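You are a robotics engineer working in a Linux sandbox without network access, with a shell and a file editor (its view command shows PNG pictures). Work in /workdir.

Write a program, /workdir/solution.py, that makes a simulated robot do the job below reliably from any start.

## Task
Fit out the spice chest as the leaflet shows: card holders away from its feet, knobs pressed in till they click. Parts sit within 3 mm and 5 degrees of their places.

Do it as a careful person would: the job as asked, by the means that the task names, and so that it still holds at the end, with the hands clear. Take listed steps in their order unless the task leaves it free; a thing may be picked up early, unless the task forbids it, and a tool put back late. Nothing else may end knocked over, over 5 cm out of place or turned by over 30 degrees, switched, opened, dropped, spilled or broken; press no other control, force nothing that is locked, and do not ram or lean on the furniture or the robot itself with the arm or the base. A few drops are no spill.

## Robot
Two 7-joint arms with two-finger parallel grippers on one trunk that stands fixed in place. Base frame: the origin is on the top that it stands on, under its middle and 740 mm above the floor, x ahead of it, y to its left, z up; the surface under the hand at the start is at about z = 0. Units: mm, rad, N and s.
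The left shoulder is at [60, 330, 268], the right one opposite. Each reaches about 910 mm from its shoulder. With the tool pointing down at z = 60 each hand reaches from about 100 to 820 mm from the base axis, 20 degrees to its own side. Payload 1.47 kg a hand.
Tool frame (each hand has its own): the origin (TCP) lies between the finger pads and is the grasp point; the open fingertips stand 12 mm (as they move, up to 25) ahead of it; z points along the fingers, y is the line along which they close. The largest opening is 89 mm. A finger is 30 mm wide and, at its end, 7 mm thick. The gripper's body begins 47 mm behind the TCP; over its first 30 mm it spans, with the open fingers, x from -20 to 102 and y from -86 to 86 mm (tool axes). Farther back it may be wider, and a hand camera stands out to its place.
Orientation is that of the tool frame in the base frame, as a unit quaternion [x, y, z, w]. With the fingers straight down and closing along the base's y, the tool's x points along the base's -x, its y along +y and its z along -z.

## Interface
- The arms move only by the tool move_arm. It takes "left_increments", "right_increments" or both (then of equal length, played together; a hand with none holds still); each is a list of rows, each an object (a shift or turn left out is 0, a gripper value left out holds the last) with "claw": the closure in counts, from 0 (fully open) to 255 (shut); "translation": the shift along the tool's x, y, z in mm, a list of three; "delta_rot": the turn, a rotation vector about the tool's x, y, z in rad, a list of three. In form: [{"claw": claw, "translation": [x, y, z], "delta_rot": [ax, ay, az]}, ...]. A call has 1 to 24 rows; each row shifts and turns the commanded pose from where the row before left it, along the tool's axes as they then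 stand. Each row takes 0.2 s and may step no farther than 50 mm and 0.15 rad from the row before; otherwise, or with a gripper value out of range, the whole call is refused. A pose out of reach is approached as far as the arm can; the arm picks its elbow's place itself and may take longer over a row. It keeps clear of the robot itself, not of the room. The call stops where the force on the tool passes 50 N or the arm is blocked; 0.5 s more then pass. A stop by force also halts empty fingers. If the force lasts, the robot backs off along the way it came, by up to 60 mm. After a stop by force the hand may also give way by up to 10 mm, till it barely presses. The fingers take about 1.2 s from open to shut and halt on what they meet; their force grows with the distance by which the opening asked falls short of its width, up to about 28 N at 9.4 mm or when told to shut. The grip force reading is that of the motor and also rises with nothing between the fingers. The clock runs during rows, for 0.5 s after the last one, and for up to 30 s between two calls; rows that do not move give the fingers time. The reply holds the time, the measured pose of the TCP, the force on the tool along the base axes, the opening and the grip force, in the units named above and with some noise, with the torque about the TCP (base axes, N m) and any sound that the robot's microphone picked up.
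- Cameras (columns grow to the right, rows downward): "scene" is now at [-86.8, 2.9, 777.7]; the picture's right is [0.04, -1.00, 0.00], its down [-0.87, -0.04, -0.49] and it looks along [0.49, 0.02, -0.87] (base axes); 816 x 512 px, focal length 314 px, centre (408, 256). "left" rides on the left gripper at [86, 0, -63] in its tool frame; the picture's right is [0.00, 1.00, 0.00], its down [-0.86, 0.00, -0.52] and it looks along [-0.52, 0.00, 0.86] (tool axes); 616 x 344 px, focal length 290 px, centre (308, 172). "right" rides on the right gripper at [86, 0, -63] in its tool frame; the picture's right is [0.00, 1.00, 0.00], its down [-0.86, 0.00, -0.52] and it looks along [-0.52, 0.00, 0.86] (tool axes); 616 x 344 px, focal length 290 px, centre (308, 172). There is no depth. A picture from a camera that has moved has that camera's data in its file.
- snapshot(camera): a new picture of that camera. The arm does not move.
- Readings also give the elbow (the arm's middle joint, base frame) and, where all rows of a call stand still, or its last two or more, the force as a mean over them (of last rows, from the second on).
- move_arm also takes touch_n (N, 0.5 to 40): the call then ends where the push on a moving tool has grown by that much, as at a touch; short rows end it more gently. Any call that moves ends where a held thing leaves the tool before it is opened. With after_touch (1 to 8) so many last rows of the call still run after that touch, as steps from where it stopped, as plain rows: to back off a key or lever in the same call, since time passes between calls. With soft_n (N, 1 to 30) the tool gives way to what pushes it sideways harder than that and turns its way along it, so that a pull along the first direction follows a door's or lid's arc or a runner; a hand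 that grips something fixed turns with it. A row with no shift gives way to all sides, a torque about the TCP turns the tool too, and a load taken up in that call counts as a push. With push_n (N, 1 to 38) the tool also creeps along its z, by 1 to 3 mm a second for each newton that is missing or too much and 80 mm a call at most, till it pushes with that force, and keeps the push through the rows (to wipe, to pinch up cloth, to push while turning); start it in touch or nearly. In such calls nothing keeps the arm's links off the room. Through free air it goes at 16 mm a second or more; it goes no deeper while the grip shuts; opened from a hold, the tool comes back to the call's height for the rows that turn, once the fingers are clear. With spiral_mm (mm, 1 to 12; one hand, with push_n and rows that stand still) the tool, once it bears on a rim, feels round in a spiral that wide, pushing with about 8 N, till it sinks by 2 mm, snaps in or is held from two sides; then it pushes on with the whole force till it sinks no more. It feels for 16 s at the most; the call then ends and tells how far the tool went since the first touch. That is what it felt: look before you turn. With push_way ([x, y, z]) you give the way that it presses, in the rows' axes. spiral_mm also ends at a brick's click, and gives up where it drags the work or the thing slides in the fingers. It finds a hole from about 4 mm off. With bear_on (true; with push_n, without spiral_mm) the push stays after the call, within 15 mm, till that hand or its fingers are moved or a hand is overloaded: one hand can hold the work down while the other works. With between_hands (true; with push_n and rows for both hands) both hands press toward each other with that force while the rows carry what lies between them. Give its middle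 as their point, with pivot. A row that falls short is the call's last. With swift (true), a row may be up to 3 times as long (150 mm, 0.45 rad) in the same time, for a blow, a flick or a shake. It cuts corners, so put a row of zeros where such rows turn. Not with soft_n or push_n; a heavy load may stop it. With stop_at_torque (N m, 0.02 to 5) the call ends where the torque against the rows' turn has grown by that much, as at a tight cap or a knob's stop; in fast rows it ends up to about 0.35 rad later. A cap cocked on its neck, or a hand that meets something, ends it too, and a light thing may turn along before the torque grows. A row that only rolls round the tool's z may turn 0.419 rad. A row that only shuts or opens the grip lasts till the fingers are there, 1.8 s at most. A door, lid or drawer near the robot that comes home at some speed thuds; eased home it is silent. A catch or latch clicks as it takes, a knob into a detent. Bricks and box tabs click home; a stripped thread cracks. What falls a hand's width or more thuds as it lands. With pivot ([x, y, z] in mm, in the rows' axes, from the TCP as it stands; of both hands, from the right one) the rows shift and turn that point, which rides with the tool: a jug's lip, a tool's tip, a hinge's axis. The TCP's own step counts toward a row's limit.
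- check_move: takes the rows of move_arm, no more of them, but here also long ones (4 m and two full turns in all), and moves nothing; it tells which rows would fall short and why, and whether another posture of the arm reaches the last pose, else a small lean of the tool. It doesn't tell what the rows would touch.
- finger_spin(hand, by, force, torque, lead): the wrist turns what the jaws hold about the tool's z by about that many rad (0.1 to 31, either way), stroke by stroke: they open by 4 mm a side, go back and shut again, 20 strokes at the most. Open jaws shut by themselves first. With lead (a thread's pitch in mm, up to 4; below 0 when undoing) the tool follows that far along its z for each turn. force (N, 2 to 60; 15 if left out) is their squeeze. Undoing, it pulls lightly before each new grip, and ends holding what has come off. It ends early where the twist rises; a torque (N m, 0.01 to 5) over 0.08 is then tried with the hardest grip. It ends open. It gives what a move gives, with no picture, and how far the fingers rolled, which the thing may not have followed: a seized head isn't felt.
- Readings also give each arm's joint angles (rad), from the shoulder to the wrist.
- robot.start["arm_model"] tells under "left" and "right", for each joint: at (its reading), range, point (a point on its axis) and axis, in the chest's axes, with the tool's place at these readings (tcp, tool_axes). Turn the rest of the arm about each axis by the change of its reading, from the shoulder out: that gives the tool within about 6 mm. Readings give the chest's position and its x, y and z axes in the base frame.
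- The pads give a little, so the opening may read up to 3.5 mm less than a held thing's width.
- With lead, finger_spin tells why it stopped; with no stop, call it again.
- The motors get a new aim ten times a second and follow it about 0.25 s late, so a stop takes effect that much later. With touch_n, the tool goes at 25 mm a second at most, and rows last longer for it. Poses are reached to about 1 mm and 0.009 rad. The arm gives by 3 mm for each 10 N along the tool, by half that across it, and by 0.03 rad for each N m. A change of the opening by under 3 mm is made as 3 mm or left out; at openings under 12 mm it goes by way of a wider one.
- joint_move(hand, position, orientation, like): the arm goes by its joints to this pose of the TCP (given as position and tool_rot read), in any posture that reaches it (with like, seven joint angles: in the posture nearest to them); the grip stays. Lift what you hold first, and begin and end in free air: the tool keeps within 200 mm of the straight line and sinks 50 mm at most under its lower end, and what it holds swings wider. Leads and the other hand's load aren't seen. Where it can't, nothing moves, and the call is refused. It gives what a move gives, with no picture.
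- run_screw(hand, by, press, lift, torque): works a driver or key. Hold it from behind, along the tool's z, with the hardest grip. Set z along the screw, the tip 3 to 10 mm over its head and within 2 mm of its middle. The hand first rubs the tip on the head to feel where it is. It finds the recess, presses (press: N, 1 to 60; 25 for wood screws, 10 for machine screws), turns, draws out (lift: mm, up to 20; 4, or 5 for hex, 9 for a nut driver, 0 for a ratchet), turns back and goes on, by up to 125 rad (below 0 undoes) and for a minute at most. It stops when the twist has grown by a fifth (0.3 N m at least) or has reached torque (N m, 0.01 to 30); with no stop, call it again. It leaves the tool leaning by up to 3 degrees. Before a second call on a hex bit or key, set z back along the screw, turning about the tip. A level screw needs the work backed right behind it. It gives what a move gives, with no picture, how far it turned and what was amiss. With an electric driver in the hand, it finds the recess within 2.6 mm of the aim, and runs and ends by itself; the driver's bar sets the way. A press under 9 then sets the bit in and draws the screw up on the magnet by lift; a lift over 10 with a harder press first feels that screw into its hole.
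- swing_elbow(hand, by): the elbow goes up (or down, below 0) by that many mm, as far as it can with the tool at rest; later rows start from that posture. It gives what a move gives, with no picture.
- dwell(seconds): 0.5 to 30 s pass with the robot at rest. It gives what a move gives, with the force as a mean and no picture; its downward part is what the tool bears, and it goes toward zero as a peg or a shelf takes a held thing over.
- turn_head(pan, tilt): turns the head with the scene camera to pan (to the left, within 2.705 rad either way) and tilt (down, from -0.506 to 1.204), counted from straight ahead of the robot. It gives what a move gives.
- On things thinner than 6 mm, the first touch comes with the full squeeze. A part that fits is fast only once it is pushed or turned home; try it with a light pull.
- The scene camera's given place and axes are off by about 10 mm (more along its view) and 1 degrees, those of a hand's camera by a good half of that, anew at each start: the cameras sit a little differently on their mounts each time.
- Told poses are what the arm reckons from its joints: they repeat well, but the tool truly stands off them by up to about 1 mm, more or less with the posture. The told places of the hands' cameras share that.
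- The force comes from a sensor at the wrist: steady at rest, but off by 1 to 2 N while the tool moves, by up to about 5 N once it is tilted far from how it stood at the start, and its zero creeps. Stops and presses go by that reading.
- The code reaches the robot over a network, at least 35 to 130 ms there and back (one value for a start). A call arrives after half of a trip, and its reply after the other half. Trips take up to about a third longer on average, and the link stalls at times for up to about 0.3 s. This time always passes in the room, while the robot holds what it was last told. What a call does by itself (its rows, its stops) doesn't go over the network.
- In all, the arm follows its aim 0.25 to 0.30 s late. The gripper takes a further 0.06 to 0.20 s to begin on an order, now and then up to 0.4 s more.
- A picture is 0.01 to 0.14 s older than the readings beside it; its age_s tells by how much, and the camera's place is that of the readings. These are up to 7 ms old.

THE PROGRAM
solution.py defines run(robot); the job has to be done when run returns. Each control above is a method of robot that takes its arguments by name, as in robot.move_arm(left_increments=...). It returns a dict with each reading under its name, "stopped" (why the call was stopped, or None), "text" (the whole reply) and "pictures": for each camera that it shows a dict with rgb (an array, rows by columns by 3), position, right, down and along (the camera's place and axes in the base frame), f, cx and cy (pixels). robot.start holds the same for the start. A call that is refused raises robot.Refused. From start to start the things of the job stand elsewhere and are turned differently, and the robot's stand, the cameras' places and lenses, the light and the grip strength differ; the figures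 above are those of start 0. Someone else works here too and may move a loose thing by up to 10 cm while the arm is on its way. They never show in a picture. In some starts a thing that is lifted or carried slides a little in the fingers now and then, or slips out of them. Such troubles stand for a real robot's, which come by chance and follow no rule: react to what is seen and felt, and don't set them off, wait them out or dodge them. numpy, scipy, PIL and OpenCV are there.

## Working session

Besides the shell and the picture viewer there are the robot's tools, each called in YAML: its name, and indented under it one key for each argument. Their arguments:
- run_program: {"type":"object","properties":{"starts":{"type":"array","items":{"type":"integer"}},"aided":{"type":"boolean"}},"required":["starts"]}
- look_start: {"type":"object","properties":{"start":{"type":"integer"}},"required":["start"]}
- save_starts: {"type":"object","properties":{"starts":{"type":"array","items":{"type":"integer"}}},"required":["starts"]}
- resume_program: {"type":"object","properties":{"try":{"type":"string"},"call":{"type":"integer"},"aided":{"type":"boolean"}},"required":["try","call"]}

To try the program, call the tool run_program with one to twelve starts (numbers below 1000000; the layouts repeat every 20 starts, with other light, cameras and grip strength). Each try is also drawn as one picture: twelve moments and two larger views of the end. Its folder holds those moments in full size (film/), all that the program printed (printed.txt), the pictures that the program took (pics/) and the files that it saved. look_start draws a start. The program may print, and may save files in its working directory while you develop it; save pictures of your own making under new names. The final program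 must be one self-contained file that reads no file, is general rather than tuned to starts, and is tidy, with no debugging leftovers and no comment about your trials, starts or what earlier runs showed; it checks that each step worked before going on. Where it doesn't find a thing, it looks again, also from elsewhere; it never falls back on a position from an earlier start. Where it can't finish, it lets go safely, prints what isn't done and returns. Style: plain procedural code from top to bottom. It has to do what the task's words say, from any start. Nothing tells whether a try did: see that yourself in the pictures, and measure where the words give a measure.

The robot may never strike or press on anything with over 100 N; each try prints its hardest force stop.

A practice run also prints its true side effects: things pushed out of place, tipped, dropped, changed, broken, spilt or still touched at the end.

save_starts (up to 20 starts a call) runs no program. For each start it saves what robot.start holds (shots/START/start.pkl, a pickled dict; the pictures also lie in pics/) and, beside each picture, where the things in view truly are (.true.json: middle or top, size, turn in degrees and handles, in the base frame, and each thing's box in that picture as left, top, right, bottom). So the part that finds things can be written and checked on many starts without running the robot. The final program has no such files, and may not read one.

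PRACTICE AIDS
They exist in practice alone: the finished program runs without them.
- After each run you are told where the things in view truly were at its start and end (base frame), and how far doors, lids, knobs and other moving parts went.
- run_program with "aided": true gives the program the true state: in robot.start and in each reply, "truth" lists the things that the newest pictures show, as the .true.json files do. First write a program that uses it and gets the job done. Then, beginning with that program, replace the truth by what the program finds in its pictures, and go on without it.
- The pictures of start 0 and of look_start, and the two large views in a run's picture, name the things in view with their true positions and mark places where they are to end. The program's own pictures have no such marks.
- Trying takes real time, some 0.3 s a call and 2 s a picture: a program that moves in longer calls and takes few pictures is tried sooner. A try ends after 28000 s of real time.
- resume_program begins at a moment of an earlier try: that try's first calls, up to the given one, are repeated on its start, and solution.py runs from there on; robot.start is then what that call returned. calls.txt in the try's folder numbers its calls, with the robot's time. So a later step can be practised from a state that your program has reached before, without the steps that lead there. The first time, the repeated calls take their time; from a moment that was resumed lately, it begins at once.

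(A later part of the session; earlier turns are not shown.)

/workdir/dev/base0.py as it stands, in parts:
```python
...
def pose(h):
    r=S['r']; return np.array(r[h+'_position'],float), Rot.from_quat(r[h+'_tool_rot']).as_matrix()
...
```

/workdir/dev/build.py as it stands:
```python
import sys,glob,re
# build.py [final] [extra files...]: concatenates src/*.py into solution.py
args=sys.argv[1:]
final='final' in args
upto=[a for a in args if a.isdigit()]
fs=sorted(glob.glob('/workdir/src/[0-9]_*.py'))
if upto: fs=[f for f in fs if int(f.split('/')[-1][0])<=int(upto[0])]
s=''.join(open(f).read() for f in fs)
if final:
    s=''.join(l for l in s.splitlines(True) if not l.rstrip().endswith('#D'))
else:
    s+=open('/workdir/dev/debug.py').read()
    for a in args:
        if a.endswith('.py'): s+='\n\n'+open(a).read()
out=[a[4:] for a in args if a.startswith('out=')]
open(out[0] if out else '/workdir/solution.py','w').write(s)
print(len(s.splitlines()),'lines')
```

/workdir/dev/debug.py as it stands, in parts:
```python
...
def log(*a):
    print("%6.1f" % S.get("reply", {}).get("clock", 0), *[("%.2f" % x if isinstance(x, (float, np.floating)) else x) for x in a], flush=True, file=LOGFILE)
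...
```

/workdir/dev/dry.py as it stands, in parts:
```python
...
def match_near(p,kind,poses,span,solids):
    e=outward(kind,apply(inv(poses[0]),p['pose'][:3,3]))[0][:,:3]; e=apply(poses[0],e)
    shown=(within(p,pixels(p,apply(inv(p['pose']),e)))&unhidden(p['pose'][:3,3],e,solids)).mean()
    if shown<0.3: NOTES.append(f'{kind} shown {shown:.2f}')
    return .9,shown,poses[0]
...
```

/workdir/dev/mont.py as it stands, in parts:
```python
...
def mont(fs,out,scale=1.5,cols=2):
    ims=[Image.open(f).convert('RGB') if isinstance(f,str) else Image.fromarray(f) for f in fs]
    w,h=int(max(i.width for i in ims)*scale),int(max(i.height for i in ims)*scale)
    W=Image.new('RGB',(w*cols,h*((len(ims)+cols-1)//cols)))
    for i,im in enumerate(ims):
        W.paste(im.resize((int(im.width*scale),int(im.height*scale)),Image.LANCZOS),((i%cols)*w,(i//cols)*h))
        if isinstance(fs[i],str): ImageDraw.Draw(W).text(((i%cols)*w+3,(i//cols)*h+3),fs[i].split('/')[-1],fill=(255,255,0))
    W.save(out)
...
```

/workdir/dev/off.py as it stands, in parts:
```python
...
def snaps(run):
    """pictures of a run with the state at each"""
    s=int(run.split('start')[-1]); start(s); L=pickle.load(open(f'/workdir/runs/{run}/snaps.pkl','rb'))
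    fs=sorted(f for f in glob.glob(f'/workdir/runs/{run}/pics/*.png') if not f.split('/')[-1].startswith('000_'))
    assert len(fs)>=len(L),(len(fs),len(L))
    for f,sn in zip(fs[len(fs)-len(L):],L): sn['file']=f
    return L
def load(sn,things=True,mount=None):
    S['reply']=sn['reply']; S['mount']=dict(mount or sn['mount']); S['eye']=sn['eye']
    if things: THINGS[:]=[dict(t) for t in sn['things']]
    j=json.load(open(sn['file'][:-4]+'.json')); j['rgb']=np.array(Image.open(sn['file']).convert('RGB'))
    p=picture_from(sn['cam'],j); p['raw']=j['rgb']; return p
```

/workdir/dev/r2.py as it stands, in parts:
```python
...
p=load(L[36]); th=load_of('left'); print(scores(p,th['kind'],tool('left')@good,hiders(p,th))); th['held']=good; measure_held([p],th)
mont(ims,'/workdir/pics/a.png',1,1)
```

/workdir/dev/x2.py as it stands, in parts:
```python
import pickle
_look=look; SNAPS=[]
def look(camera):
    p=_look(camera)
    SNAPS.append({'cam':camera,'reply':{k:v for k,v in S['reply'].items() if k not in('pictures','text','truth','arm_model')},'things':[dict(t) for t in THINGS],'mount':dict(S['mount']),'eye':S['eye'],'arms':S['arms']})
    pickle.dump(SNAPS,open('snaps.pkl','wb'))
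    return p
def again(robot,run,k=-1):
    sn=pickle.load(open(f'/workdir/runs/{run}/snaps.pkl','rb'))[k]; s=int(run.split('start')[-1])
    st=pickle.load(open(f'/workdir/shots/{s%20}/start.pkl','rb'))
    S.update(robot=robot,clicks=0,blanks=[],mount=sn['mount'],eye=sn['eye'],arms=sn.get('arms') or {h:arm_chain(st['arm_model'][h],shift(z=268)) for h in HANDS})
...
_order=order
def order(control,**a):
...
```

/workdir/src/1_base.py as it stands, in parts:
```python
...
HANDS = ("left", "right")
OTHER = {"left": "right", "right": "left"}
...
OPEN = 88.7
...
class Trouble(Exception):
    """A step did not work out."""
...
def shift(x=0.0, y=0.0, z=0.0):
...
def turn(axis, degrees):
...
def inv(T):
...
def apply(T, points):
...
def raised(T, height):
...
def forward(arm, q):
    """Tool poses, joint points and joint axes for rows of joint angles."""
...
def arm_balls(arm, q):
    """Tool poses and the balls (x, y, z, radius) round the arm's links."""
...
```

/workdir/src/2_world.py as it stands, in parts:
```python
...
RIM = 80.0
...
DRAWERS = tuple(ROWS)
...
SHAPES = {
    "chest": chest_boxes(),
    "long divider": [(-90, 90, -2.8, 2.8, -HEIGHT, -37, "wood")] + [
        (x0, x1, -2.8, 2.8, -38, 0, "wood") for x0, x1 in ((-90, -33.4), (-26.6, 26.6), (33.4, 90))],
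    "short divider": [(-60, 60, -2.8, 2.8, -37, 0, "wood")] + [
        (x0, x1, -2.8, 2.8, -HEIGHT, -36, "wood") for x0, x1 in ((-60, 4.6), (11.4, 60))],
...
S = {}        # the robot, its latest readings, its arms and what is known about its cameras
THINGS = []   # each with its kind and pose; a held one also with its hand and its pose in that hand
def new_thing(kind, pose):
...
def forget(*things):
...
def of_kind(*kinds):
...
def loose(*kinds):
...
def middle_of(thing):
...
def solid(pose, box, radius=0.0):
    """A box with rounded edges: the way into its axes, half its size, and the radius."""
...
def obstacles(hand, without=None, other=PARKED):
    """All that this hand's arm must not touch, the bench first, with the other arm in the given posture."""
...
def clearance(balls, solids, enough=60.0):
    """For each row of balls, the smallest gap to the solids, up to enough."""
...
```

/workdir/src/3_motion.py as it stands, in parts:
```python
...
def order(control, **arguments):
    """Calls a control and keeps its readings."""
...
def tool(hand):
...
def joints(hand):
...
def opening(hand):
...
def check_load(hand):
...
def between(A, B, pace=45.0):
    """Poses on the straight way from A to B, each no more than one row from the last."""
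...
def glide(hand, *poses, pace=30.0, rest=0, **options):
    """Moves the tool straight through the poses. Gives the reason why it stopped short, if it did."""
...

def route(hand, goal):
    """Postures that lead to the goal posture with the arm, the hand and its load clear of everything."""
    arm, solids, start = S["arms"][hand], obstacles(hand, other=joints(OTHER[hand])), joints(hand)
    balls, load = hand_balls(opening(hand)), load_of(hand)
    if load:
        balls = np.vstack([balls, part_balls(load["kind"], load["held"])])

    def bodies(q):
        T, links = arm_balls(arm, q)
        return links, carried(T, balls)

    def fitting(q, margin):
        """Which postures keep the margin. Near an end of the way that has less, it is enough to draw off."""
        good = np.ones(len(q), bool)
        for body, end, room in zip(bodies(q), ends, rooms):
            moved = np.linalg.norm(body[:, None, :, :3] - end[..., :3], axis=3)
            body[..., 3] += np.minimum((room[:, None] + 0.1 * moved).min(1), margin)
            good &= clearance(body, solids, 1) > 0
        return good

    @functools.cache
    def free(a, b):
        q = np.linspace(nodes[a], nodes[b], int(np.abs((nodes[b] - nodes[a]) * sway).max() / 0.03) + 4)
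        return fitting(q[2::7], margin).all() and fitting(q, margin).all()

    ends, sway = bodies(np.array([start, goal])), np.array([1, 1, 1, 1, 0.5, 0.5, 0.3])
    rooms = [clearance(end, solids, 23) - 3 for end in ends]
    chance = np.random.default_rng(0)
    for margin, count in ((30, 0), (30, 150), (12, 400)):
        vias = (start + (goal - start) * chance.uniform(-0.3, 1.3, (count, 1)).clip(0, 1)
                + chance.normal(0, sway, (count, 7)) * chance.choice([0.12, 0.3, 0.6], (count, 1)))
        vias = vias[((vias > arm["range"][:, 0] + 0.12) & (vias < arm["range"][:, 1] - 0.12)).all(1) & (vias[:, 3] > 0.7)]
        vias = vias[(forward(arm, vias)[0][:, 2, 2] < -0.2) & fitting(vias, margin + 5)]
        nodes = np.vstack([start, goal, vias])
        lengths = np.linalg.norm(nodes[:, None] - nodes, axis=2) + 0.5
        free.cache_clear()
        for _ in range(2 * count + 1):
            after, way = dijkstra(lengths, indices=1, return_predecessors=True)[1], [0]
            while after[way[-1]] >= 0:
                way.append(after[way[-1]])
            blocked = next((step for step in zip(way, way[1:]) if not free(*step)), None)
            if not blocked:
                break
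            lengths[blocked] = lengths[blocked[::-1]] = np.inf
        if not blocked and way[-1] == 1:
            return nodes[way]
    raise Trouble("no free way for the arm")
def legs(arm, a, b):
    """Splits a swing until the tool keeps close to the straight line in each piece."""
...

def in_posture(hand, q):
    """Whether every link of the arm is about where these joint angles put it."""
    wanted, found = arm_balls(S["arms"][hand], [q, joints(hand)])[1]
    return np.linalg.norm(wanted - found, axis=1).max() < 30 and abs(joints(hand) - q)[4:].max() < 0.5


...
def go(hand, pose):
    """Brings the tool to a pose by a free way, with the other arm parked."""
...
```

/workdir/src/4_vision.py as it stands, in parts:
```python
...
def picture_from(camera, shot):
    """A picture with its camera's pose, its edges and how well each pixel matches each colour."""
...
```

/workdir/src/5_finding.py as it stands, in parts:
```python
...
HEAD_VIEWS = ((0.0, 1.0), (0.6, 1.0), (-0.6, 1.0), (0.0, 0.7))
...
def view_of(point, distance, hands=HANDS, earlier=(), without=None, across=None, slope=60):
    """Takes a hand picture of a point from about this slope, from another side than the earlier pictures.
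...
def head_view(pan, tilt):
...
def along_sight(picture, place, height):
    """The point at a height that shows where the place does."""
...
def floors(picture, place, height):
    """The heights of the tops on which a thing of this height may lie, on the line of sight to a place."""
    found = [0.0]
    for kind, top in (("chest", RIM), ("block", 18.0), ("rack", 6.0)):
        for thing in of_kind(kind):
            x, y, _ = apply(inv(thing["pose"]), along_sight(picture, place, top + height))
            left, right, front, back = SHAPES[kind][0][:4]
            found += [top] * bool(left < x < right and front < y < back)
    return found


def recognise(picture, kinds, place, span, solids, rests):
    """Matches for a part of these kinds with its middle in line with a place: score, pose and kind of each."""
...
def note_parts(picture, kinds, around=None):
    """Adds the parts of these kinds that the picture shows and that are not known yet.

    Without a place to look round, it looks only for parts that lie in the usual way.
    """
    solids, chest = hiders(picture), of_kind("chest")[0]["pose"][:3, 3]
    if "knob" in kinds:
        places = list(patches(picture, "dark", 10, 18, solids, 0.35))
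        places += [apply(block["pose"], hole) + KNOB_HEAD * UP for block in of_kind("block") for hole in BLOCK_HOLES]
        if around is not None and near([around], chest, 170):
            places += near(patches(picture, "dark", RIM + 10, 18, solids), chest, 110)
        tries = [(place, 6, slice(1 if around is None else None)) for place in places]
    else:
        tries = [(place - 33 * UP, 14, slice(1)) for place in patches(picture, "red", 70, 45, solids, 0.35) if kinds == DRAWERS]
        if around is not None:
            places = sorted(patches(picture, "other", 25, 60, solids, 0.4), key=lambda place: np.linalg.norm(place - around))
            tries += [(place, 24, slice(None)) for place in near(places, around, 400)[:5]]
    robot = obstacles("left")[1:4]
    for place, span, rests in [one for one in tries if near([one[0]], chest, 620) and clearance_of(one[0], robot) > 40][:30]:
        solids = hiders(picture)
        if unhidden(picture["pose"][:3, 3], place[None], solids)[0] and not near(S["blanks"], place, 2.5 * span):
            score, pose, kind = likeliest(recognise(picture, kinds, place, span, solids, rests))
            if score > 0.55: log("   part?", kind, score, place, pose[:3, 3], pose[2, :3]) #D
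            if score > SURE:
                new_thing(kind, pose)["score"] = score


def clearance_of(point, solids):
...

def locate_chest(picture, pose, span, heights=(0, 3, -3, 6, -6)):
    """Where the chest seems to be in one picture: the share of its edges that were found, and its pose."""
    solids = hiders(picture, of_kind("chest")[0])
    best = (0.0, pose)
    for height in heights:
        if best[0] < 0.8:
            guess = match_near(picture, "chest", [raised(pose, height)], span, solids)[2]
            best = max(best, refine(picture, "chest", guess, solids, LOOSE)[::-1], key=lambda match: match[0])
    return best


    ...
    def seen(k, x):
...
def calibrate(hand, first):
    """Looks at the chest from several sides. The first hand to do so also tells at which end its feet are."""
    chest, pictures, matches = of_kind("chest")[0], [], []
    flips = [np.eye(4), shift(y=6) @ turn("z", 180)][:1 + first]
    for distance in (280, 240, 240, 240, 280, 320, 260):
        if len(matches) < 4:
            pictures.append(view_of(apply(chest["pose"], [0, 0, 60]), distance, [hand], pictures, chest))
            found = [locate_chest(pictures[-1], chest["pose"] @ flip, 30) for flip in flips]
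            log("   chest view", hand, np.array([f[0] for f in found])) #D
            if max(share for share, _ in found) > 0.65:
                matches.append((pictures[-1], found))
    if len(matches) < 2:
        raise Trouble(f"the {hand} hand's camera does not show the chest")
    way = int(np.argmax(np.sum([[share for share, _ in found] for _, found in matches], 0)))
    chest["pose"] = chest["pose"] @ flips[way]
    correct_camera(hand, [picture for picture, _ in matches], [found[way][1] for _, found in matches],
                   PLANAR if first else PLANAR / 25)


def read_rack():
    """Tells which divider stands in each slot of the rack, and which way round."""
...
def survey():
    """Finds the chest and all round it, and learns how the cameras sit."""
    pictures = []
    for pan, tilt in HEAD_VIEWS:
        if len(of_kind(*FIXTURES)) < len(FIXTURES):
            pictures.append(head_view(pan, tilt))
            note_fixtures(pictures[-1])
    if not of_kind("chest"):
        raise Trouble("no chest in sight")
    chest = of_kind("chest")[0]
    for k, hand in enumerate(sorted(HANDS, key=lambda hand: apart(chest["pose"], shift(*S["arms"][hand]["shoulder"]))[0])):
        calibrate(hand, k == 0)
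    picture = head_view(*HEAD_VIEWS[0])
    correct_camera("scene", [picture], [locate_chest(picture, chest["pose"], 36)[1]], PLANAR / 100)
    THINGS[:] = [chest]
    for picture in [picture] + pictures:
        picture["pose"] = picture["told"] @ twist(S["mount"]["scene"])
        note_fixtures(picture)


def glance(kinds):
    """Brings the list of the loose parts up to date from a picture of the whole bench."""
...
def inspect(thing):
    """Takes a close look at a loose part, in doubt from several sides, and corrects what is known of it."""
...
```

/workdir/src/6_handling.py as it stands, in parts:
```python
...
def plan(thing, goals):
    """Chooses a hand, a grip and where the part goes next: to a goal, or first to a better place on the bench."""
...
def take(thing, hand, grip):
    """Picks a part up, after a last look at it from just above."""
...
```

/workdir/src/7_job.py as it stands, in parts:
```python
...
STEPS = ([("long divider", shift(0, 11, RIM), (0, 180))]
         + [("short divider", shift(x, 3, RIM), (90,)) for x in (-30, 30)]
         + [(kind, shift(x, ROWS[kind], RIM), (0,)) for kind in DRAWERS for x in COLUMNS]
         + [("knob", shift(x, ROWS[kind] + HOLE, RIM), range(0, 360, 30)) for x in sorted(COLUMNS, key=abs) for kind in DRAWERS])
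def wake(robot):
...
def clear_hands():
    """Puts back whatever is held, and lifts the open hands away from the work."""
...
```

```bash
cd /workdir && python3 - <<'E'
import re
def sub(p,old,new,n=1):
    s=open(p).read(); assert s.count(old)>=1,(p,old); s=s.replace(old,new) if n==0 else s.replace(old,new,n); open(p,'w').write(s)
p='src/5_finding.py'
sub(p,'''def locate_chest(picture, pose, span, heights=(0, 3, -3, 6, -6)):''','''def locate_chest(picture, pose):''')
sub(p,'''    for height in heights:
        if best[0] < 0.8:
            guess = match_near(picture, "chest", [raised(pose, height)], span, solids)[2]
''','''    for height in (0, 3, -3, 6, -6):
        if best[0] < 0.8:
            guesses = [shift(x, y, height) @ pose for x in (-52, 0, 52) for y in (-52, 0, 52)]
            guess = match_near(picture, "chest", guesses, 28, solids)[2]
''')
sub(p,'chest["pose"] @ flip, 30)','chest["pose"] @ flip)')
sub(p,'locate_chest(picture, chest["pose"], 36)','locate_chest(picture, chest["pose"])')
sub(p,'clearance_of(one[0], robot) > 40','clearance_of(one[0], robot) > 5')
sub(p,'''    found = [0.0]
    for kind, top in (("chest", RIM), ("block", 18.0), ("rack", 6.0)):
        for thing in of_kind(kind):
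            x, y, _ = apply(inv(thing["pose"]), along_sight(picture, place, top + height))
            left, right, front, back = SHAPES[kind][0][:4]
            found += [top] * bool(left < x < right and front < y < back)
    return found
''','''    found = [0.0]
    for kind, top in (("chest", RIM), ("block", 18.0), ("rack", 6.0)):
        for thing in of_kind(kind):
            x, y, _ = apply(inv(thing["pose"]), along_sight(picture, place, top + height))
            left, right, front, back = SHAPES[kind][0][:4]
            inside = min(x - left, right - x, y - front, back - y)
            if inside > 0:
                found = [top] + found * bool(inside < 25 or kind == "chest")
    return found
''')
p='src/3_motion.py'
sub(p,'''    arm, solids, start = S["arms"][hand], obstacles(hand, other=joints(OTHER[hand])), joints(hand)
''','''    arm, solids, start = S["arms"][hand], obstacles(hand, other=joints(OTHER[hand])), joints(hand)
    surroundings = solids, solids + [solid(shift(*arm["shoulder"]), (0, 0, 0, 0, -160, 0), 60)]   # of the arm, of the hand
''')
sub(p,'''        for body, end, room in zip(bodies(q), ends, rooms):''','''        for body, end, room, around in zip(bodies(q), ends, rooms, surroundings):''')
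sub(p,'good &= clearance(body, solids, 1) > 0','good &= clearance(body, around, 1) > 0')
sub(p,'rooms = [clearance(end, solids, 23) - 3 for end in ends]','rooms = [clearance(end, around, 23) - 3 for end, around in zip(ends, surroundings)]')
s=open(p).read()
old=s[s.index('def in_posture'):s.index('def go(')]
new='''def in_posture(hand, q, slack=30):
    """Whether every link of the arm is about where these joint angles put it."""
    wanted, found = arm_balls(S["arms"][hand], [q, joints(hand)])[1]
    return np.linalg.norm(wanted - found, axis=1).max() < slack and abs(joints(hand) - q)[4:].max() < 0.5


def swing(hand, q, pose):
    """One move by the joints. Tells whether the robot took it."""
    try:
        stopped = order("joint_move", hand=hand, position=pose[:3, 3].tolist(), like=q.tolist(),
                        orientation=Rotation.from_matrix(pose[:3, :3]).as_quat().tolist())["stopped"]
    except S["robot"].Refused:
        log("   refused", joints(hand), q) #D
        return False
    S["aim"][hand] = tool(hand) if stopped else pose
    check_load(hand)
    if stopped:
        raise Trouble(f"the {hand} arm met something")
    return True


def travel(hand, goal, pose=None):
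    """Swings the arm to a posture; pose is the exact tool pose that it stands for."""
    arm = S["arms"][hand]
    for attempt in range(5):
        way = route(hand, goal, attempt)
        stops = [q for a, b in zip(way, way[1:]) for q in legs(arm, a, b)]
        for q in stops:
            last = q is stops[-1]
            if not swing(hand, q, pose if last and pose is not None else forward(arm, q)[0][0]):
                break
            if not in_posture(hand, q, 60 if last else 30):
                log("   posture off", joints(hand) - q, q) #D
                break
        else:
            return
    raise Trouble(f"the {hand} arm cannot swing there")


'''
s=s.replace(old,new)
s=s.replace('''def route(hand, goal):
    """Postures that lead to the goal posture with the arm, the hand and its load clear of everything."""''','''def route(hand, goal, attempt):
    """Postures that lead to the goal posture with the arm, the hand and its load clear of everything.

    Each attempt after the first takes another detour.
    """''')
s=s.replace('chance = np.random.default_rng(0)','chance = np.random.default_rng(attempt)')
s=s.replace('''        lengths = np.linalg.norm(nodes[:, None] - nodes, axis=2) + 0.5
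''','''        lengths = np.linalg.norm(nodes[:, None] - nodes, axis=2) + 0.5
        if attempt > 1:
            lengths *= chance.uniform(1, 3, len(nodes))
            lengths[0, 1] = lengths[1, 0] = np.inf
''')
open(p,'w').write(s)
E
sed -n '/^def route/,/^def legs/p' src/3_motion.py
```

```text
def route(hand, goal, attempt):
    """Postures that lead to the goal posture with the arm, the hand and its load clear of everything.

    Each attempt after the first takes another detour.
    """
    arm, solids, start = S["arms"][hand], obstacles(hand, other=joints(OTHER[hand])), joints(hand)
    surroundings = solids, solids + [solid(shift(*arm["shoulder"]), (0, 0, 0, 0, -160, 0), 60)]   # of the arm, of the hand
    balls, load = hand_balls(opening(hand)), load_of(hand)
    if load:
        balls = np.vstack([balls, part_balls(load["kind"], load["held"])])

    def bodies(q):
        T, links = arm_balls(arm, q)
        return links, carried(T, balls)

    def fitting(q, margin):
        """Which postures keep the margin. Near an end of the way that has less, it is enough to draw off."""
        good = np.ones(len(q), bool)
        for body, end, room, around in zip(bodies(q), ends, rooms, surroundings):
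            moved = np.linalg.norm(body[:, None, :, :3] - end[..., :3], axis=3)
            body[..., 3] += np.minimum((room[:, None] + 0.1 * moved).min(1), margin)
            good &= clearance(body, around, 1) > 0
        return good

    @functools.cache
    def free(a, b):
        q = np.linspace(nodes[a], nodes[b], int(np.abs((nodes[b] - nodes[a]) * sway).max() / 0.03) + 4)
        return fitting(q[2::7], margin).all() and fitting(q, margin).all()

    ends, sway = bodies(np.array([start, goal])), np.array([1, 1, 1, 1, 0.5, 0.5, 0.3])
    rooms = [clearance(end, around, 23) - 3 for end, around in zip(ends, surroundings)]
    chance = np.random.default_rng(attempt)
    for margin, count in ((30, 0), (30, 150), (12, 400)):
        vias = (start + (goal - start) * chance.uniform(-0.3, 1.3, (count, 1)).clip(0, 1)
                + chance.normal(0, sway, (count, 7)) * chance.choice([0.12, 0.3, 0.6], (count, 1)))
        vias = vias[((vias > arm["range"][:, 0] + 0.12) & (vias < arm["range"][:, 1] - 0.12)).all(1) & (vias[:, 3] > 0.7)]
        vias = vias[(forward(arm, vias)[0][:, 2, 2] < -0.2) & fitting(vias, margin + 5)]
        nodes = np.vstack([start, goal, vias])
        lengths = np.linalg.norm(nodes[:, None] - nodes, axis=2) + 0.5
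        if attempt > 1:
            lengths *= chance.uniform(1, 3, len(nodes))
            lengths[0, 1] = lengths[1, 0] = np.inf
        free.cache_clear()
        for _ in range(2 * count + 1):
            after, way = dijkstra(lengths, indices=1, return_predecessors=True)[1], [0]
            while after[way[-1]] >= 0:
                way.append(after[way[-1]])
            blocked = next((step for step in zip(way, way[1:]) if not free(*step)), None)
            if not blocked:
                break
            lengths[blocked] = lengths[blocked[::-1]] = np.inf
        if not blocked and way[-1] == 1:
            return nodes[way]
    raise Trouble("no free way for the arm")


def legs(arm, a, b):
```

```bash
cd /workdir && sed -i '/lengths \*= chance.uniform(1, 3/d' src/3_motion.py && python3 -c "
import json;j=json.load(open('shots/0/pics/000_scene.true.json'));print(j.keys());[print(t) for t in j['things'][:5]]"; ls runs/023_start3/pics | wc -l; python3 -c "
import pickle;print(len(pickle.load(open('/workdir/runs/023_start3/snaps.pkl','rb'))))"; ls runs/023_start3/pics | tail -3;  cat dev/t6.py | head -40
```

```text
dict_keys(['time_s', 'things'])
{'name': 'long divider', 'centre': [714.0, 297.0, 43.0], 'size': [180.0, 6.0, 74.0], 'yaw': -135.0, 'tilt': 0, 'foot_top_z': [6.0, 81.0], 'box': [305, 128, 343, 175]}
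{'name': 'short divider', 'centre': [622.0, 389.0, 43.0], 'size': [120.0, 6.0, 74.0], 'yaw': -135.0, 'tilt': 0, 'foot_top_z': [6.0, 81.0], 'box': [275, 152, 305, 191]}
{'name': 'short divider', 'centre': [668.0, 343.0, 43.0], 'size': [120.0, 6.0, 74.0], 'yaw': -135.0, 'tilt': 0, 'foot_top_z': [6.0, 81.0], 'box': [293, 142, 322, 180]}
{'name': 'deep drawer', 'centre': [295.0, 290.0, 37.0], 'size': [53.0, 61.0, 75.0], 'yaw': -136.0, 'tilt': 0, 'foot_top_z': [0.0, 75.0], 'box': [281, 247, 319, 286]}
{'name': 'deep drawer', 'centre': [195.0, 184.0, 37.0], 'size': [53.0, 61.0, 75.0], 'yaw': -120.0, 'tilt': 0, 'foot_top_z': [0.0, 75.0], 'box': [315, 283, 353, 324]}
238
116
834_left.png
853_left.json
853_left.png
exec(open('/workdir/dev/off.py').read())
def world(s,filled=False):
    st=start(s); tr=truth(s)
    ld=[t for t in tr if 'long' in t['name']][0]
    C=shift(*ld['centre'][:2])@turn('z',ld['yaw'])@shift(265,-107)
    new_thing('chest',C); new_thing('rack',C@shift(-265,42)); new_thing('block',C@shift(275.9,157.7)); 
    lf=[t for t in tr if 'leaflet' in t['name']]
    new_thing('leaflet',shift(*lf[0]['centre'][:2])@turn('z',lf[0]['yaw'])@shift(0,-80)@turn('x',62) if lf else C@shift(-39,210)@turn('x',62))
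    new_thing('back board',C@shift(0,420)); new_thing('clutter',C@shift(580,332))
    if filled:
        for k in DRAWERS:
            for x in COLUMNS: new_thing(k,C@shift(x,ROWS[k],80))['done']=True
    else:
        new_thing('long divider',C@shift(-265,107,80)); new_thing('short divider',C@shift(-265,42,80)); new_thing('short divider',C@shift(-265,-23,80))
    for t in tr:
        if 'drawer' in t['name'] and not filled: new_thing(t['name'],shift(*t['centre'][:2],74)@turn('z',t['yaw']))
        if 'knob' in t['name']:
            new_thing('knob',shift(*t['centre'][:2],18) if t['tilt']==0 else lying(t['centre'],t['yaw']))['c']=t['centre']
    p=picture_from('scene',st['pictures']['scene']); p['colours'][...,1]=1; S['bench']=p
    return C
def lying(c,yaw): return shift(*c[:2])@turn('z',yaw)@shift(7)@resting('knob',turn('y',76))
if __name__=='__main__':
  for s in map(int,sys.argv[1:]):
    C=world(s,True); t0=time.time(); G=grips_of('knob'); out=[]
    for th in of_kind('knob'):
        P=th['pose']; poses=[P] if P[2,2]>.9 else [lying(th['c'],y) for y in range(0,360,15)]
        c=np.min([grip_costs(h,th,poses,G).min(1) for h in HANDS],0)
        if not np.isfinite(c).all(): out.append('C(%d,%d) B(%d,%d) '%(*apply(inv(C),th['c'])[:2],*th['c'][:2])+''.join('.' if np.isfinite(x) else 'X' for x in c))
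    print(s,round(heading(C)),len(of_kind('knob')),sum(t['pose'][2,2]>.9 for t in of_kind('knob')),*out,sep='  ',flush=True)
```

```bash
cd /workdir && cat > dev/x5.py <<'E'
# drop experiment (aided): lets parts fall on purpose and photographs them
def look(camera):
    r=S["robot"].snapshot(camera=camera); p=picture_from(camera,r["pictures"][camera]); S['truth']=r.get('truth')
    SNAPS.append({'cam':camera,'reply':{k:v for k,v in S['reply'].items() if k not in('pictures','text','truth','arm_model')},'things':[dict(t) for t in THINGS],'mount':dict(S['mount']),'eye':S['eye'],'arms':S['arms'],'truth':S['truth'],'tag':S.get('tag')})
    pickle.dump(SNAPS,open('snaps.pkl','wb'))
    return p
def tlist():
    t=S['truth']; return t['things'] if isinstance(t,dict) else t
def run(robot):
    wake(robot); survey(); read_rack(); glance(DRAWERS)
    rng=np.random.default_rng(int(abs(S['mount']['left'][0])*1e4))
    chest=of_kind('chest')[0]['pose']
    steps=[STEPS[k] for k in list(rng.permutation(3))+[3,6,4,7,5]]
    for n,(kind,place,spins) in enumerate(steps):
        try:
            S['tag']=None; S['bench']=head_view(*HEAD_VIEWS[0]); before=[tuple(t['centre']) for t in tlist()]
            things=[t for t in loose(kind) if not t.get('fell')]
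            if not things: continue
            thing=things[rng.integers(len(things))]
            if not thing['sure'] and not inspect(thing): continue
            hand,how,pose,in_chest=plan(thing,[chest@place@turn('z',s) for s in spins]); take(thing,hand,how)
            share=rng.choice([0,0,rng.uniform(0.1,1)]); A=S['aim'][hand]; claw=int((OPEN-opening(hand)-8)/0.349)
            if share:
                v=(pose[:3,3]-thing['pose'][:3,3])*[1,1,0]*share; v=v*min(1,250/np.linalg.norm(v)); B=shift(*v)@A
            else:
                glide(hand,raised(A,-50)); A=S['aim'][hand]; B=raised(A,75)
            way=[A]+between(A,B,30); rows=[{'translation':(inv(a)@b)[:3,3].tolist()} for a,b in zip(way,way[1:])]
            rows[max(len(rows)-3,0)]['claw']=claw
            thing['hand']=None; order('move_arm',**{hand+'_increments':rows}); S['aim'][hand]=tool(hand); at=tool(hand)[:3,3]; forget(thing)
            order('dwell',seconds=1); clear_hands()
            S['tag']=(n,kind,'head'); head_view(*HEAD_VIEWS[0])
            new=[t for t in tlist() if t['name']==kind and min(np.linalg.norm(np.subtract(t['centre'],b)) for b in before)>1.5]
            log('DROP',n,kind,share,at,[(t['centre'],t['yaw'],t['tilt'],t['foot_top_z']) for t in new])
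            c=np.array(new[0]['centre']) if new else middle_of({'pose':thing['home'],'kind':kind})
            if c[2]<-5: continue
            ob=new_thing('clutter',shift(c[0],c[1],max(c[2]-50,-40))); ps=[]
            for k in range(3):
                S['tag']=(n,kind,tuple(c)); ps.append(view_of(c+np.r_[rng.normal(0,10,2),0],240,HANDS,ps,ob,slope=60))
        except Trouble as e:
            log('TROUBLE',e)
            with contextlib.suppress(Trouble): clear_hands()
E
python3 dev/build.py dev/x2.py dev/x5.py
```

```text
1760 lines
```

run_program:
  starts: [7,14,15,16,18]
  aided: true

```text
start 7: the program ran to its end; ended at 490 s after 289 calls; force stops 0; side effects: none; picture: runs/024_start7/film.png
truly, at the start (base frame, mm): long divider middle [135.0, 145.0, 43.0], turned 0.0 degrees; short divider middle [135.0, 15.0, 43.0], turned 0.0 degrees; short divider middle [135.0, 80.0, 43.0], turned 0.0 degrees; deep drawer middle [586.0, 8.0, 37.0], turned 25.0 degrees; deep drawer middle [568.0, -146.0, 37.0], turned -157.0 degrees; deep drawer middle [832.0, -85.0, 37.0], turned -62.0 degrees; shallow drawer middle [677.0, 332.0, 37.0], turned 7.0 degrees; shallow drawer middle [565.0, 110.0, 37.0], turned 105.0 degrees; shallow drawer middle [716.0, 8.0, 37.0], turned -33.0 degrees; turned knob middle [514.0, -74.0, 8.0], turned -71.0 degrees; turned knob middle [811.0, 203.0, 8.0], turned -140.0 degrees; turned knob middle [763.0, 246.0, 8.0], turned 78.0 degrees; turned knob middle [649.0, 105.0, 8.0], turned -65.0 degrees; turned knob middle [826.0, 159.0, 8.0], turned 103.0 degrees; turned knob middle [538.0, 187.0, 8.0], turned 175.0 degrees; leaflet middle [360.0, 326.0, 133.0], turned -2.0 degrees
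truly, at the end (base frame, mm): long divider middle [135.0, 143.0, 43.0], turned 0.0 degrees; short divider middle [137.0, 15.0, 43.0], turned 0.0 degrees; short divider middle [135.0, 80.0, 43.0], turned 0.0 degrees; deep drawer middle [616.0, 11.0, 27.0], turned -3.0 degrees; deep drawer middle [500.0, -170.0, 27.0], turned -143.0 degrees; deep drawer middle [796.0, 2.0, 27.0], turned -126.0 degrees; shallow drawer middle [563.0, 108.0, 37.0], turned 99.0 degrees; shallow drawer middle [630.0, 95.0, 27.0], turned -158.0 degrees; turned knob middle [514.0, -74.0, 8.0], turned -71.0 degrees; turned knob middle [811.0, 203.0, 8.0], turned -140.0 degrees; turned knob middle [763.0, 246.0, 8.0], turned 78.0 degrees; turned knob middle [675.0, 21.0, 9.0], turned -136.0 degrees; turned knob middle [826.0, 159.0, 8.0], turned 103.0 degrees; turned knob middle [538.0, 187.0, 8.0], turned 175.0 degrees; spice chest middle [400.0, 38.0, 42.0], turned 0.0 degrees

start 14: the program ran to its end; ended at 453 s after 281 calls; force stops 0; side effects: none; picture: runs/024_start14/film.png
truly, at the start (base frame, mm): long divider middle [714.0, 297.0, 43.0], turned -135.0 degrees; short divider middle [622.0, 389.0, 43.0], turned -135.0 degrees; short divider middle [668.0, 343.0, 43.0], turned -135.0 degrees; deep drawer middle [305.0, 55.0, 37.0], turned -132.0 degrees; deep drawer middle [240.0, 142.0, 37.0], turned 150.0 degrees; deep drawer middle [209.0, -102.0, 37.0], turned 148.0 degrees; shallow drawer middle [424.0, -19.0, 37.0], turned -115.0 degrees; shallow drawer middle [415.0, -283.0, 37.0], turned 25.0 degrees; shallow drawer middle [298.0, -60.0, 37.0], turned 75.0 degrees; turned knob middle [254.0, -9.0, 8.0], turned -177.0 degrees; turned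 knob middle [210.0, 19.0, 8.0], turned 125.0 degrees; turned knob middle [496.0, 73.0, 8.0], turned -27.0 degrees; turned knob middle [340.0, -202.0, 8.0], turned -92.0 degrees; turned knob middle [346.0, -254.0, 8.0], turned 27.0 degrees; turned knob middle [276.0, -147.0, 8.0], turned 30.0 degrees; spice chest middle [451.0, 185.0, 42.0], turned -135.0 degrees
truly, at the end (base frame, mm): long divider middle [585.0, 252.0, 91.0], turned -140.0 degrees; short divider middle [623.0, 390.0, 43.0], turned -135.0 degrees; short divider middle [667.0, 344.0, 43.0], turned -135.0 degrees; deep drawer middle [421.0, -11.0, 27.0], turned 78.0 degrees; deep drawer middle [240.0, 142.0, 37.0], turned 151.0 degrees; deep drawer middle [179.0, -158.0, 30.0], turned 151.0 degrees; shallow drawer middle [470.0, -54.0, 27.0], turned -144.0 degrees; shallow drawer middle [388.0, -119.0, 45.0], turned 112.0 degrees; shallow drawer middle [298.0, -60.0, 37.0], turned 75.0 degrees; turned knob middle [254.0, -9.0, 8.0], turned -177.0 degrees; turned knob middle [210.0, 19.0, 8.0], turned 125.0 degrees; turned knob middle [496.0, 73.0, 8.0], turned -27.0 degrees; turned knob middle [340.0, -202.0, 8.0], turned -92.0 degrees; turned knob middle [346.0, -254.0, 8.0], turned 27.0 degrees; turned knob middle [276.0, -147.0, 8.0], turned 30.0 degrees; spice chest middle [451.0, 186.0, 42.0], turned -135.0 degrees

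start 15: the program ran to its end; ended at 387 s after 242 calls; force stops 0; side effects: none; picture: runs/024_start15/film.png
truly, at the start (base frame, mm): long divider middle [714.0, 297.0, 43.0], turned -135.0 degrees; short divider middle [622.0, 389.0, 43.0], turned -135.0 degrees; short divider middle [668.0, 343.0, 43.0], turned -135.0 degrees; deep drawer middle [322.0, 77.0, 37.0], turned -141.0 degrees; deep drawer middle [264.0, -43.0, 37.0], turned 33.0 degrees; deep drawer middle [154.0, 215.0, 37.0], turned -96.0 degrees; shallow drawer middle [358.0, 9.0, 37.0], turned -139.0 degrees; shallow drawer middle [509.0, -149.0, 37.0], turned 70.0 degrees; shallow drawer middle [326.0, -258.0, 37.0], turned -145.0 degrees; turned knob middle [441.0, 21.0, 8.0], turned -64.0 degrees; turned knob middle [161.0, -160.0, 8.0], turned -69.0 degrees; turned knob middle [221.0, -99.0, 8.0], turned 28.0 degrees; turned knob middle [218.0, -172.0, 8.0], turned -73.0 degrees; turned knob middle [307.0, -186.0, 8.0], turned -87.0 degrees; turned knob middle [462.0, -21.0, 8.0], turned -56.0 degrees; spice chest middle [451.0, 185.0, 42.0], turned -135.0 degrees
truly, at the end (base frame, mm): long divider middle [714.0, 297.0, 43.0], turned -135.0 degrees; short divider middle [622.0, 389.0, 43.0], turned -135.0 degrees; deep drawer middle [322.0, 78.0, 37.0], turned -141.0 degrees; deep drawer middle [189.0, 10.0, 30.0], turned 66.0 degrees; deep drawer middle [146.0, 136.0, 27.0], turned -66.0 degrees; shallow drawer middle [358.0, 9.0, 37.0], turned -139.0 degrees; shallow drawer middle [471.0, -154.0, 22.0], turned 66.0 degrees; shallow drawer middle [326.0, -257.0, 37.0], turned -145.0 degrees; turned knob middle [441.0, 21.0, 8.0], turned -64.0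 degrees; turned knob middle [161.0, -160.0, 8.0], turned -69.0 degrees; turned knob middle [221.0, -99.0, 8.0], turned 28.0 degrees; turned knob middle [218.0, -172.0, 8.0], turned -73.0 degrees; turned knob middle [307.0, -186.0, 8.0], turned -87.0 degrees; turned knob middle [462.0, -21.0, 8.0], turned -56.0 degrees; spice chest middle [451.0, 185.0, 42.0], turned -135.0 degrees; leaflet middle [733.0, 48.0, 133.0], turned -133.0 degrees

start 16: the program ran to its end; ended at 479 s after 296 calls; force stops 0; side effects: none; picture: runs/024_start16/film.png
truly, at the start (base frame, mm): long divider middle [135.0, 145.0, 43.0], turned 0.0 degrees; short divider middle [135.0, 15.0, 43.0], turned 0.0 degrees; short divider middle [135.0, 80.0, 43.0], turned 0.0 degrees; deep drawer middle [533.0, -157.0, 37.0], turned 61.0 degrees; deep drawer middle [841.0, 229.0, 37.0], turned 105.0 degrees; deep drawer middle [680.0, -72.0, 37.0], turned 161.0 degrees; shallow drawer middle [538.0, 169.0, 37.0], turned -12.0 degrees; shallow drawer middle [650.0, 59.0, 37.0], turned -163.0 degrees; shallow drawer middle [563.0, 34.0, 37.0], turned 16.0 degrees; turned knob middle [644.0, 279.0, 8.0], turned 136.0 degrees; turned knob middle [777.0, 20.0, 8.0], turned 117.0 degrees; turned knob middle [859.0, 104.0, 8.0], turned 61.0 degrees; turned knob middle [302.0, 180.0, 8.0], turned 55.0 degrees; turned knob middle [437.0, 153.0, 8.0], turned -4.0 degrees; turned knob middle [580.0, 99.0, 8.0], turned 89.0 degrees; leaflet middle [363.0, 328.0, 133.0], turned -2.0 degrees
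truly, at the end (base frame, mm): long divider middle [211.0, 54.0, 26.0], turned -46.0 degrees; short divider middle [134.0, 13.0, 43.0], turned 0.0 degrees; short divider middle [117.0, 57.0, 33.0], turned -2.0 degrees; deep drawer middle [583.0, -219.0, 31.0], turned 52.0 degrees; deep drawer middle [879.0, 74.0, 27.0], turned -99.0 degrees; deep drawer middle [648.0, -163.0, 30.0], turned 158.0 degrees; shallow drawer middle [538.0, 169.0, 37.0], turned -12.0 degrees; shallow drawer middle [680.0, 34.0, 27.0], turned -144.0 degrees; shallow drawer middle [581.0, 71.0, 37.0], turned -7.0 degrees; turned knob middle [644.0, 279.0, 8.0], turned 136.0 degrees; turned knob middle [777.0, 20.0, 8.0], turned 117.0 degrees; turned knob middle [935.0, 56.0, 9.0], turned 15.0 degrees; turned knob middle [302.0, 180.0, 8.0], turned 55.0 degrees; turned knob middle [437.0, 153.0, 8.0], turned -4.0 degrees; turned knob middle [567.0, 109.0, 9.0], turned 138.0 degrees; spice chest middle [400.0, 38.0, 42.0], turned 0.0 degrees

start 18: the program ran to its end; ended at 336 s after 209 calls; force stops 0; side effects: none; picture: runs/024_start18/film.png
truly, at the start (base frame, mm): long divider middle [714.0, 297.0, 43.0], turned -135.0 degrees; short divider middle [622.0, 389.0, 43.0], turned -135.0 degrees; short divider middle [668.0, 343.0, 43.0], turned -135.0 degrees; deep drawer middle [199.0, 43.0, 37.0], turned -144.0 degrees; deep drawer middle [321.0, 68.0, 37.0], turned 161.0 degrees; deep drawer middle [154.0, -32.0, 37.0], turned -123.0 degrees; shallow drawer middle [305.0, -37.0, 37.0], turned -59.0 degrees; shallow drawer middle [434.0, -224.0, 37.0], turned -31.0 degrees; shallow drawer middle [243.0, -102.0, 37.0], turned -51.0 degrees; turned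 knob middle [300.0, -248.0, 8.0], turned -136.0 degrees; turned knob middle [250.0, 109.0, 8.0], turned -101.0 degrees; turned knob middle [280.0, 167.0, 8.0], turned -145.0 degrees; turned knob middle [591.0, 168.0, 8.0], turned 5.0 degrees; turned knob middle [556.0, 117.0, 8.0], turned 149.0 degrees; turned knob middle [142.0, -148.0, 8.0], turned -156.0 degrees; spice chest middle [451.0, 185.0, 42.0], turned -135.0 degrees
truly, at the end (base frame, mm): long divider middle [601.0, 274.0, 77.0], turned -156.0 degrees; short divider middle [640.0, 404.0, 43.0], turned -135.0 degrees; short divider middle [667.0, 345.0, 43.0], turned -135.0 degrees; deep drawer middle [155.0, 234.0, 31.0], turned -17.0 degrees; deep drawer middle [299.0, 37.0, 45.0], turned 116.0 degrees; deep drawer middle [154.0, -32.0, 37.0], turned -123.0 degrees; shallow drawer middle [306.0, -38.0, 37.0], turned -61.0 degrees; shallow drawer middle [434.0, -224.0, 37.0], turned -31.0 degrees; shallow drawer middle [235.0, -13.0, 27.0], turned -145.0 degrees; turned knob middle [300.0, -248.0, 8.0], turned -136.0 degrees; turned knob middle [250.0, 109.0, 8.0], turned -101.0 degrees; turned knob middle [280.0, 167.0, 8.0], turned -145.0 degrees; turned knob middle [142.0, -148.0, 8.0], turned -156.0 degrees; spice chest middle [451.0, 185.0, 42.0], turned -135.0 degrees; grain filler tin middle [276.0, -460.0, 45.0], turned -111.0 degrees
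```

```bash
cd /workdir; for s in 7 14 15 16 18; do echo == $s; grep "DROP\|TROUBLE\|STOP" runs/024_start$s/log.txt | cut -c1-220; done
cat > dev/v2.py <<'E'
# v2.py kindword : first close view of each dropped thing
exec(open('/workdir/dev/off.py').read())
ims=[]
for s in (7,14,15,16,18):
    L=snaps(f'024_start{s}'); seen=set()
    for sn in L:
        t=sn['tag']
        if t and t[2]!='head' and sys.argv[1] in t[1] and t[0] not in seen:
            seen.add(t[0]); im=np.array(Image.open(sn['file']).convert('RGB')).copy(); cv2.putText(im,f'{s}/{t[0]}',(5,25),0,.9,(0,255,255),2); ims.append(im)
mont(ims,'/workdir/pics/a.png',0.75,4)
E
cat dev/mont.py; python3 dev/v2.py divider
```

```text
== 7
 126.1 DROP 0 long divider 0.00 [137.5 144.2 214.2] [([135.0, 143.0, 43.0], 0.0, 4, [6.0, 81.0])]
 144.6 TROUBLE no way to handle the short divider where it lies
 171.7 DROP 2 short divider 0.00 [135.2  14.8 214.9] [([137.0, 15.0, 43.0], 0.0, 0, [6.0, 81.0])]
 226.6 DROP 3 deep drawer 0.00 [ 568.1 -146.   220.5] [([500.0, -170.0, 27.0], -143.0, 90, [0.0, 53.0])]
 304.8 DROP 4 shallow drawer 0.36 [582.4  28.1 196. ] [([563.0, 108.0, 37.0], 99.0, 0, [0.0, 75.0]), ([630.0, 88.0, 27.0], -130.0, 90, [0.0, 53.0])]
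 357.9 DROP 5 deep drawer 0.60 [475.2  11.7 193.6] [([616.0, 11.0, 27.0], -3.0, 90, [0.0, 53.0])]
 412.6 DROP 6 shallow drawer 0.00 [676.9 328.2 218.4] [([658.0, 408.0, 22.0], 10.0, 88, [-2.0, 45.0])]
 466.0 DROP 7 deep drawer 0.00 [827.  -89.3 216.2] [([796.0, 2.0, 27.0], -126.0, 90, [0.0, 53.0])]
== 14
 116.2 DROP 0 short divider 0.00 [621.3 389.4 214.7] []
 158.7 DROP 1 long divider 0.79 [511.  202.5 189.4] [([585.0, 251.0, 91.0], -139.0, 42, [5.0, 177.0])]
 179.1 TROUBLE no way to handle the short divider where it lies
 208.5 DROP 3 deep drawer 0.00 [211.3 -98.7 218.8] [([179.0, -158.0, 30.0], 151.0, 88, [-2.0, 61.0])]
 262.7 DROP 4 shallow drawer 0.88 [ 480.7 -152.5  192.3] [([469.0, -52.0, 27.0], 179.0, 90, [0.0, 53.0])]
 317.0 DROP 5 deep drawer 0.00 [239.5 142.2 219.8] []
 370.7 DROP 6 shallow drawer 0.93 [449.  -35.5 193.9] [([388.0, -119.0, 45.0], 112.0, 90, [18.0, 71.0])]
 432.8 DROP 7 deep drawer 0.00 [304.8  54.8 219.6] [([421.0, -11.0, 27.0], 78.0, 90, [0.0, 53.0])]
== 15
 112.1 DROP 0 short divider 0.00 [668.1 343.6 214.6] [([671.0, 346.0, 43.0], -135.0, 0, [6.0, 81.0])]
 127.0 TROUBLE no way to handle the long divider where it lies
 128.3 TROUBLE no way to handle the short divider where it lies
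 167.7 DROP 3 deep drawer 0.00 [160.1 213.7 216.6] [([146.0, 136.0, 27.0], -66.0, 90, [0.0, 53.0])]
 225.6 DROP 4 shallow drawer 0.00 [ 508.8 -148.6  219.6] [([471.0, -154.0, 22.0], 66.0, 88, [-2.0, 45.0])]
 273.1    STOP: stopped in row 4 (right hand): the held thing left the tool; the commanded pose is now the measured one
 273.1 TROUBLE the deep drawer slipped out of the fingers
 310.3 DROP 6 shallow drawer 0.00 [ 326.3 -258.6  219. ] []
 364.6 DROP 7 deep drawer 0.00 [322.1  76.9 218.4] []
== 16
 118.3 DROP 0 long divider 0.82 [356.   65.4 189.9] [([249.0, 71.0, 87.0], -17.0, 38, [5.0, 170.0])]
 165.8 DROP 1 short divider 0.00 [128.5  75.2 214.7] [([134.0, 13.0, 43.0], 0.0, 5, [6.0, 81.0]), ([117.0, 57.0, 33.0], -2.0, 96, [23.0, 43.0])]
 185.0 TROUBLE no way to handle the short divider where it lies
 220.1 DROP 3 deep drawer 0.00 [670.3 -98.3 213.2] [([647.0, -164.0, 30.0], 158.0, 88, [-2.0, 61.0])]
 279.6 DROP 4 shallow drawer 0.00 [655.2  39.2 213.4] []
 337.9 DROP 5 deep drawer 0.00 [ 533.1 -155.9  219.2] [([583.0, -219.0, 31.0], 52.0, 90, [0.0, 61.0])]
 394.1 DROP 6 shallow drawer 0.00 [562.4  33.6 219.9] [([661.0, 62.0, 37.0], -156.0, 0, [0.0, 75.0]), ([581.0, 71.0, 37.0], -7.0, 0, [0.0, 75.0])]
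 454.6 DROP 7 deep drawer 0.79 [645.5  63.4 192.3] [([879.0, 74.0, 27.0], -99.0, 90, [0.0, 53.0])]
== 18
 117.1 DROP 0 long divider 0.62 [555.1 223.5 189.4] [([601.0, 274.0, 77.0], -156.0, 45, [5.0, 150.0])]
 155.3 DROP 1 short divider 0.00 [621.6 389.1 215.4] [([640.0, 404.0, 43.0], -135.0, 5, [6.0, 81.0])]
 171.5 TROUBLE no way to handle the short divider where it lies
 198.2 DROP 3 deep drawer 0.48 [332.8 141.1 193.5] [([155.0, 234.0, 31.0], -17.0, 90, [0.0, 61.0])]
 247.8 DROP 4 shallow drawer 0.00 [259.1 -88.9 213.5] [([235.0, -13.0, 27.0], -145.0, 90, [0.0, 53.0])]
 301.5 DROP 5 deep drawer 0.00 [320.6  67.8 219.2] [([299.0, 37.0, 45.0], 116.0, 32, [-1.0, 91.0])]
 323.1 TROUBLE no way to handle the shallow drawer where it lies
 333.3 TROUBLE no way to handle the deep drawer where it lies
import sys
from PIL import Image, ImageDraw
def mont(fs,out,scale=1.5,cols=2):
    ims=[Image.open(f).convert('RGB') if isinstance(f,str) else Image.fromarray(f) for f in fs]
    w,h=int(max(i.width for i in ims)*scale),int(max(i.height for i in ims)*scale)
    W=Image.new('RGB',(w*cols,h*((len(ims)+cols-1)//cols)))
    for i,im in enumerate(ims):
        W.paste(im.resize((int(im.width*scale),int(im.height*scale)),Image.LANCZOS),((i%cols)*w,(i//cols)*h))
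        if isinstance(fs[i],str): ImageDraw.Draw(W).text(((i%cols)*w+3,(i//cols)*h+3),fs[i].split('/')[-1],fill=(255,255,0))
    W.save(out)
if __name__=='__main__':
    mont(sys.argv[4:],sys.argv[1],float(sys.argv[2]),int(sys.argv[3]))
```

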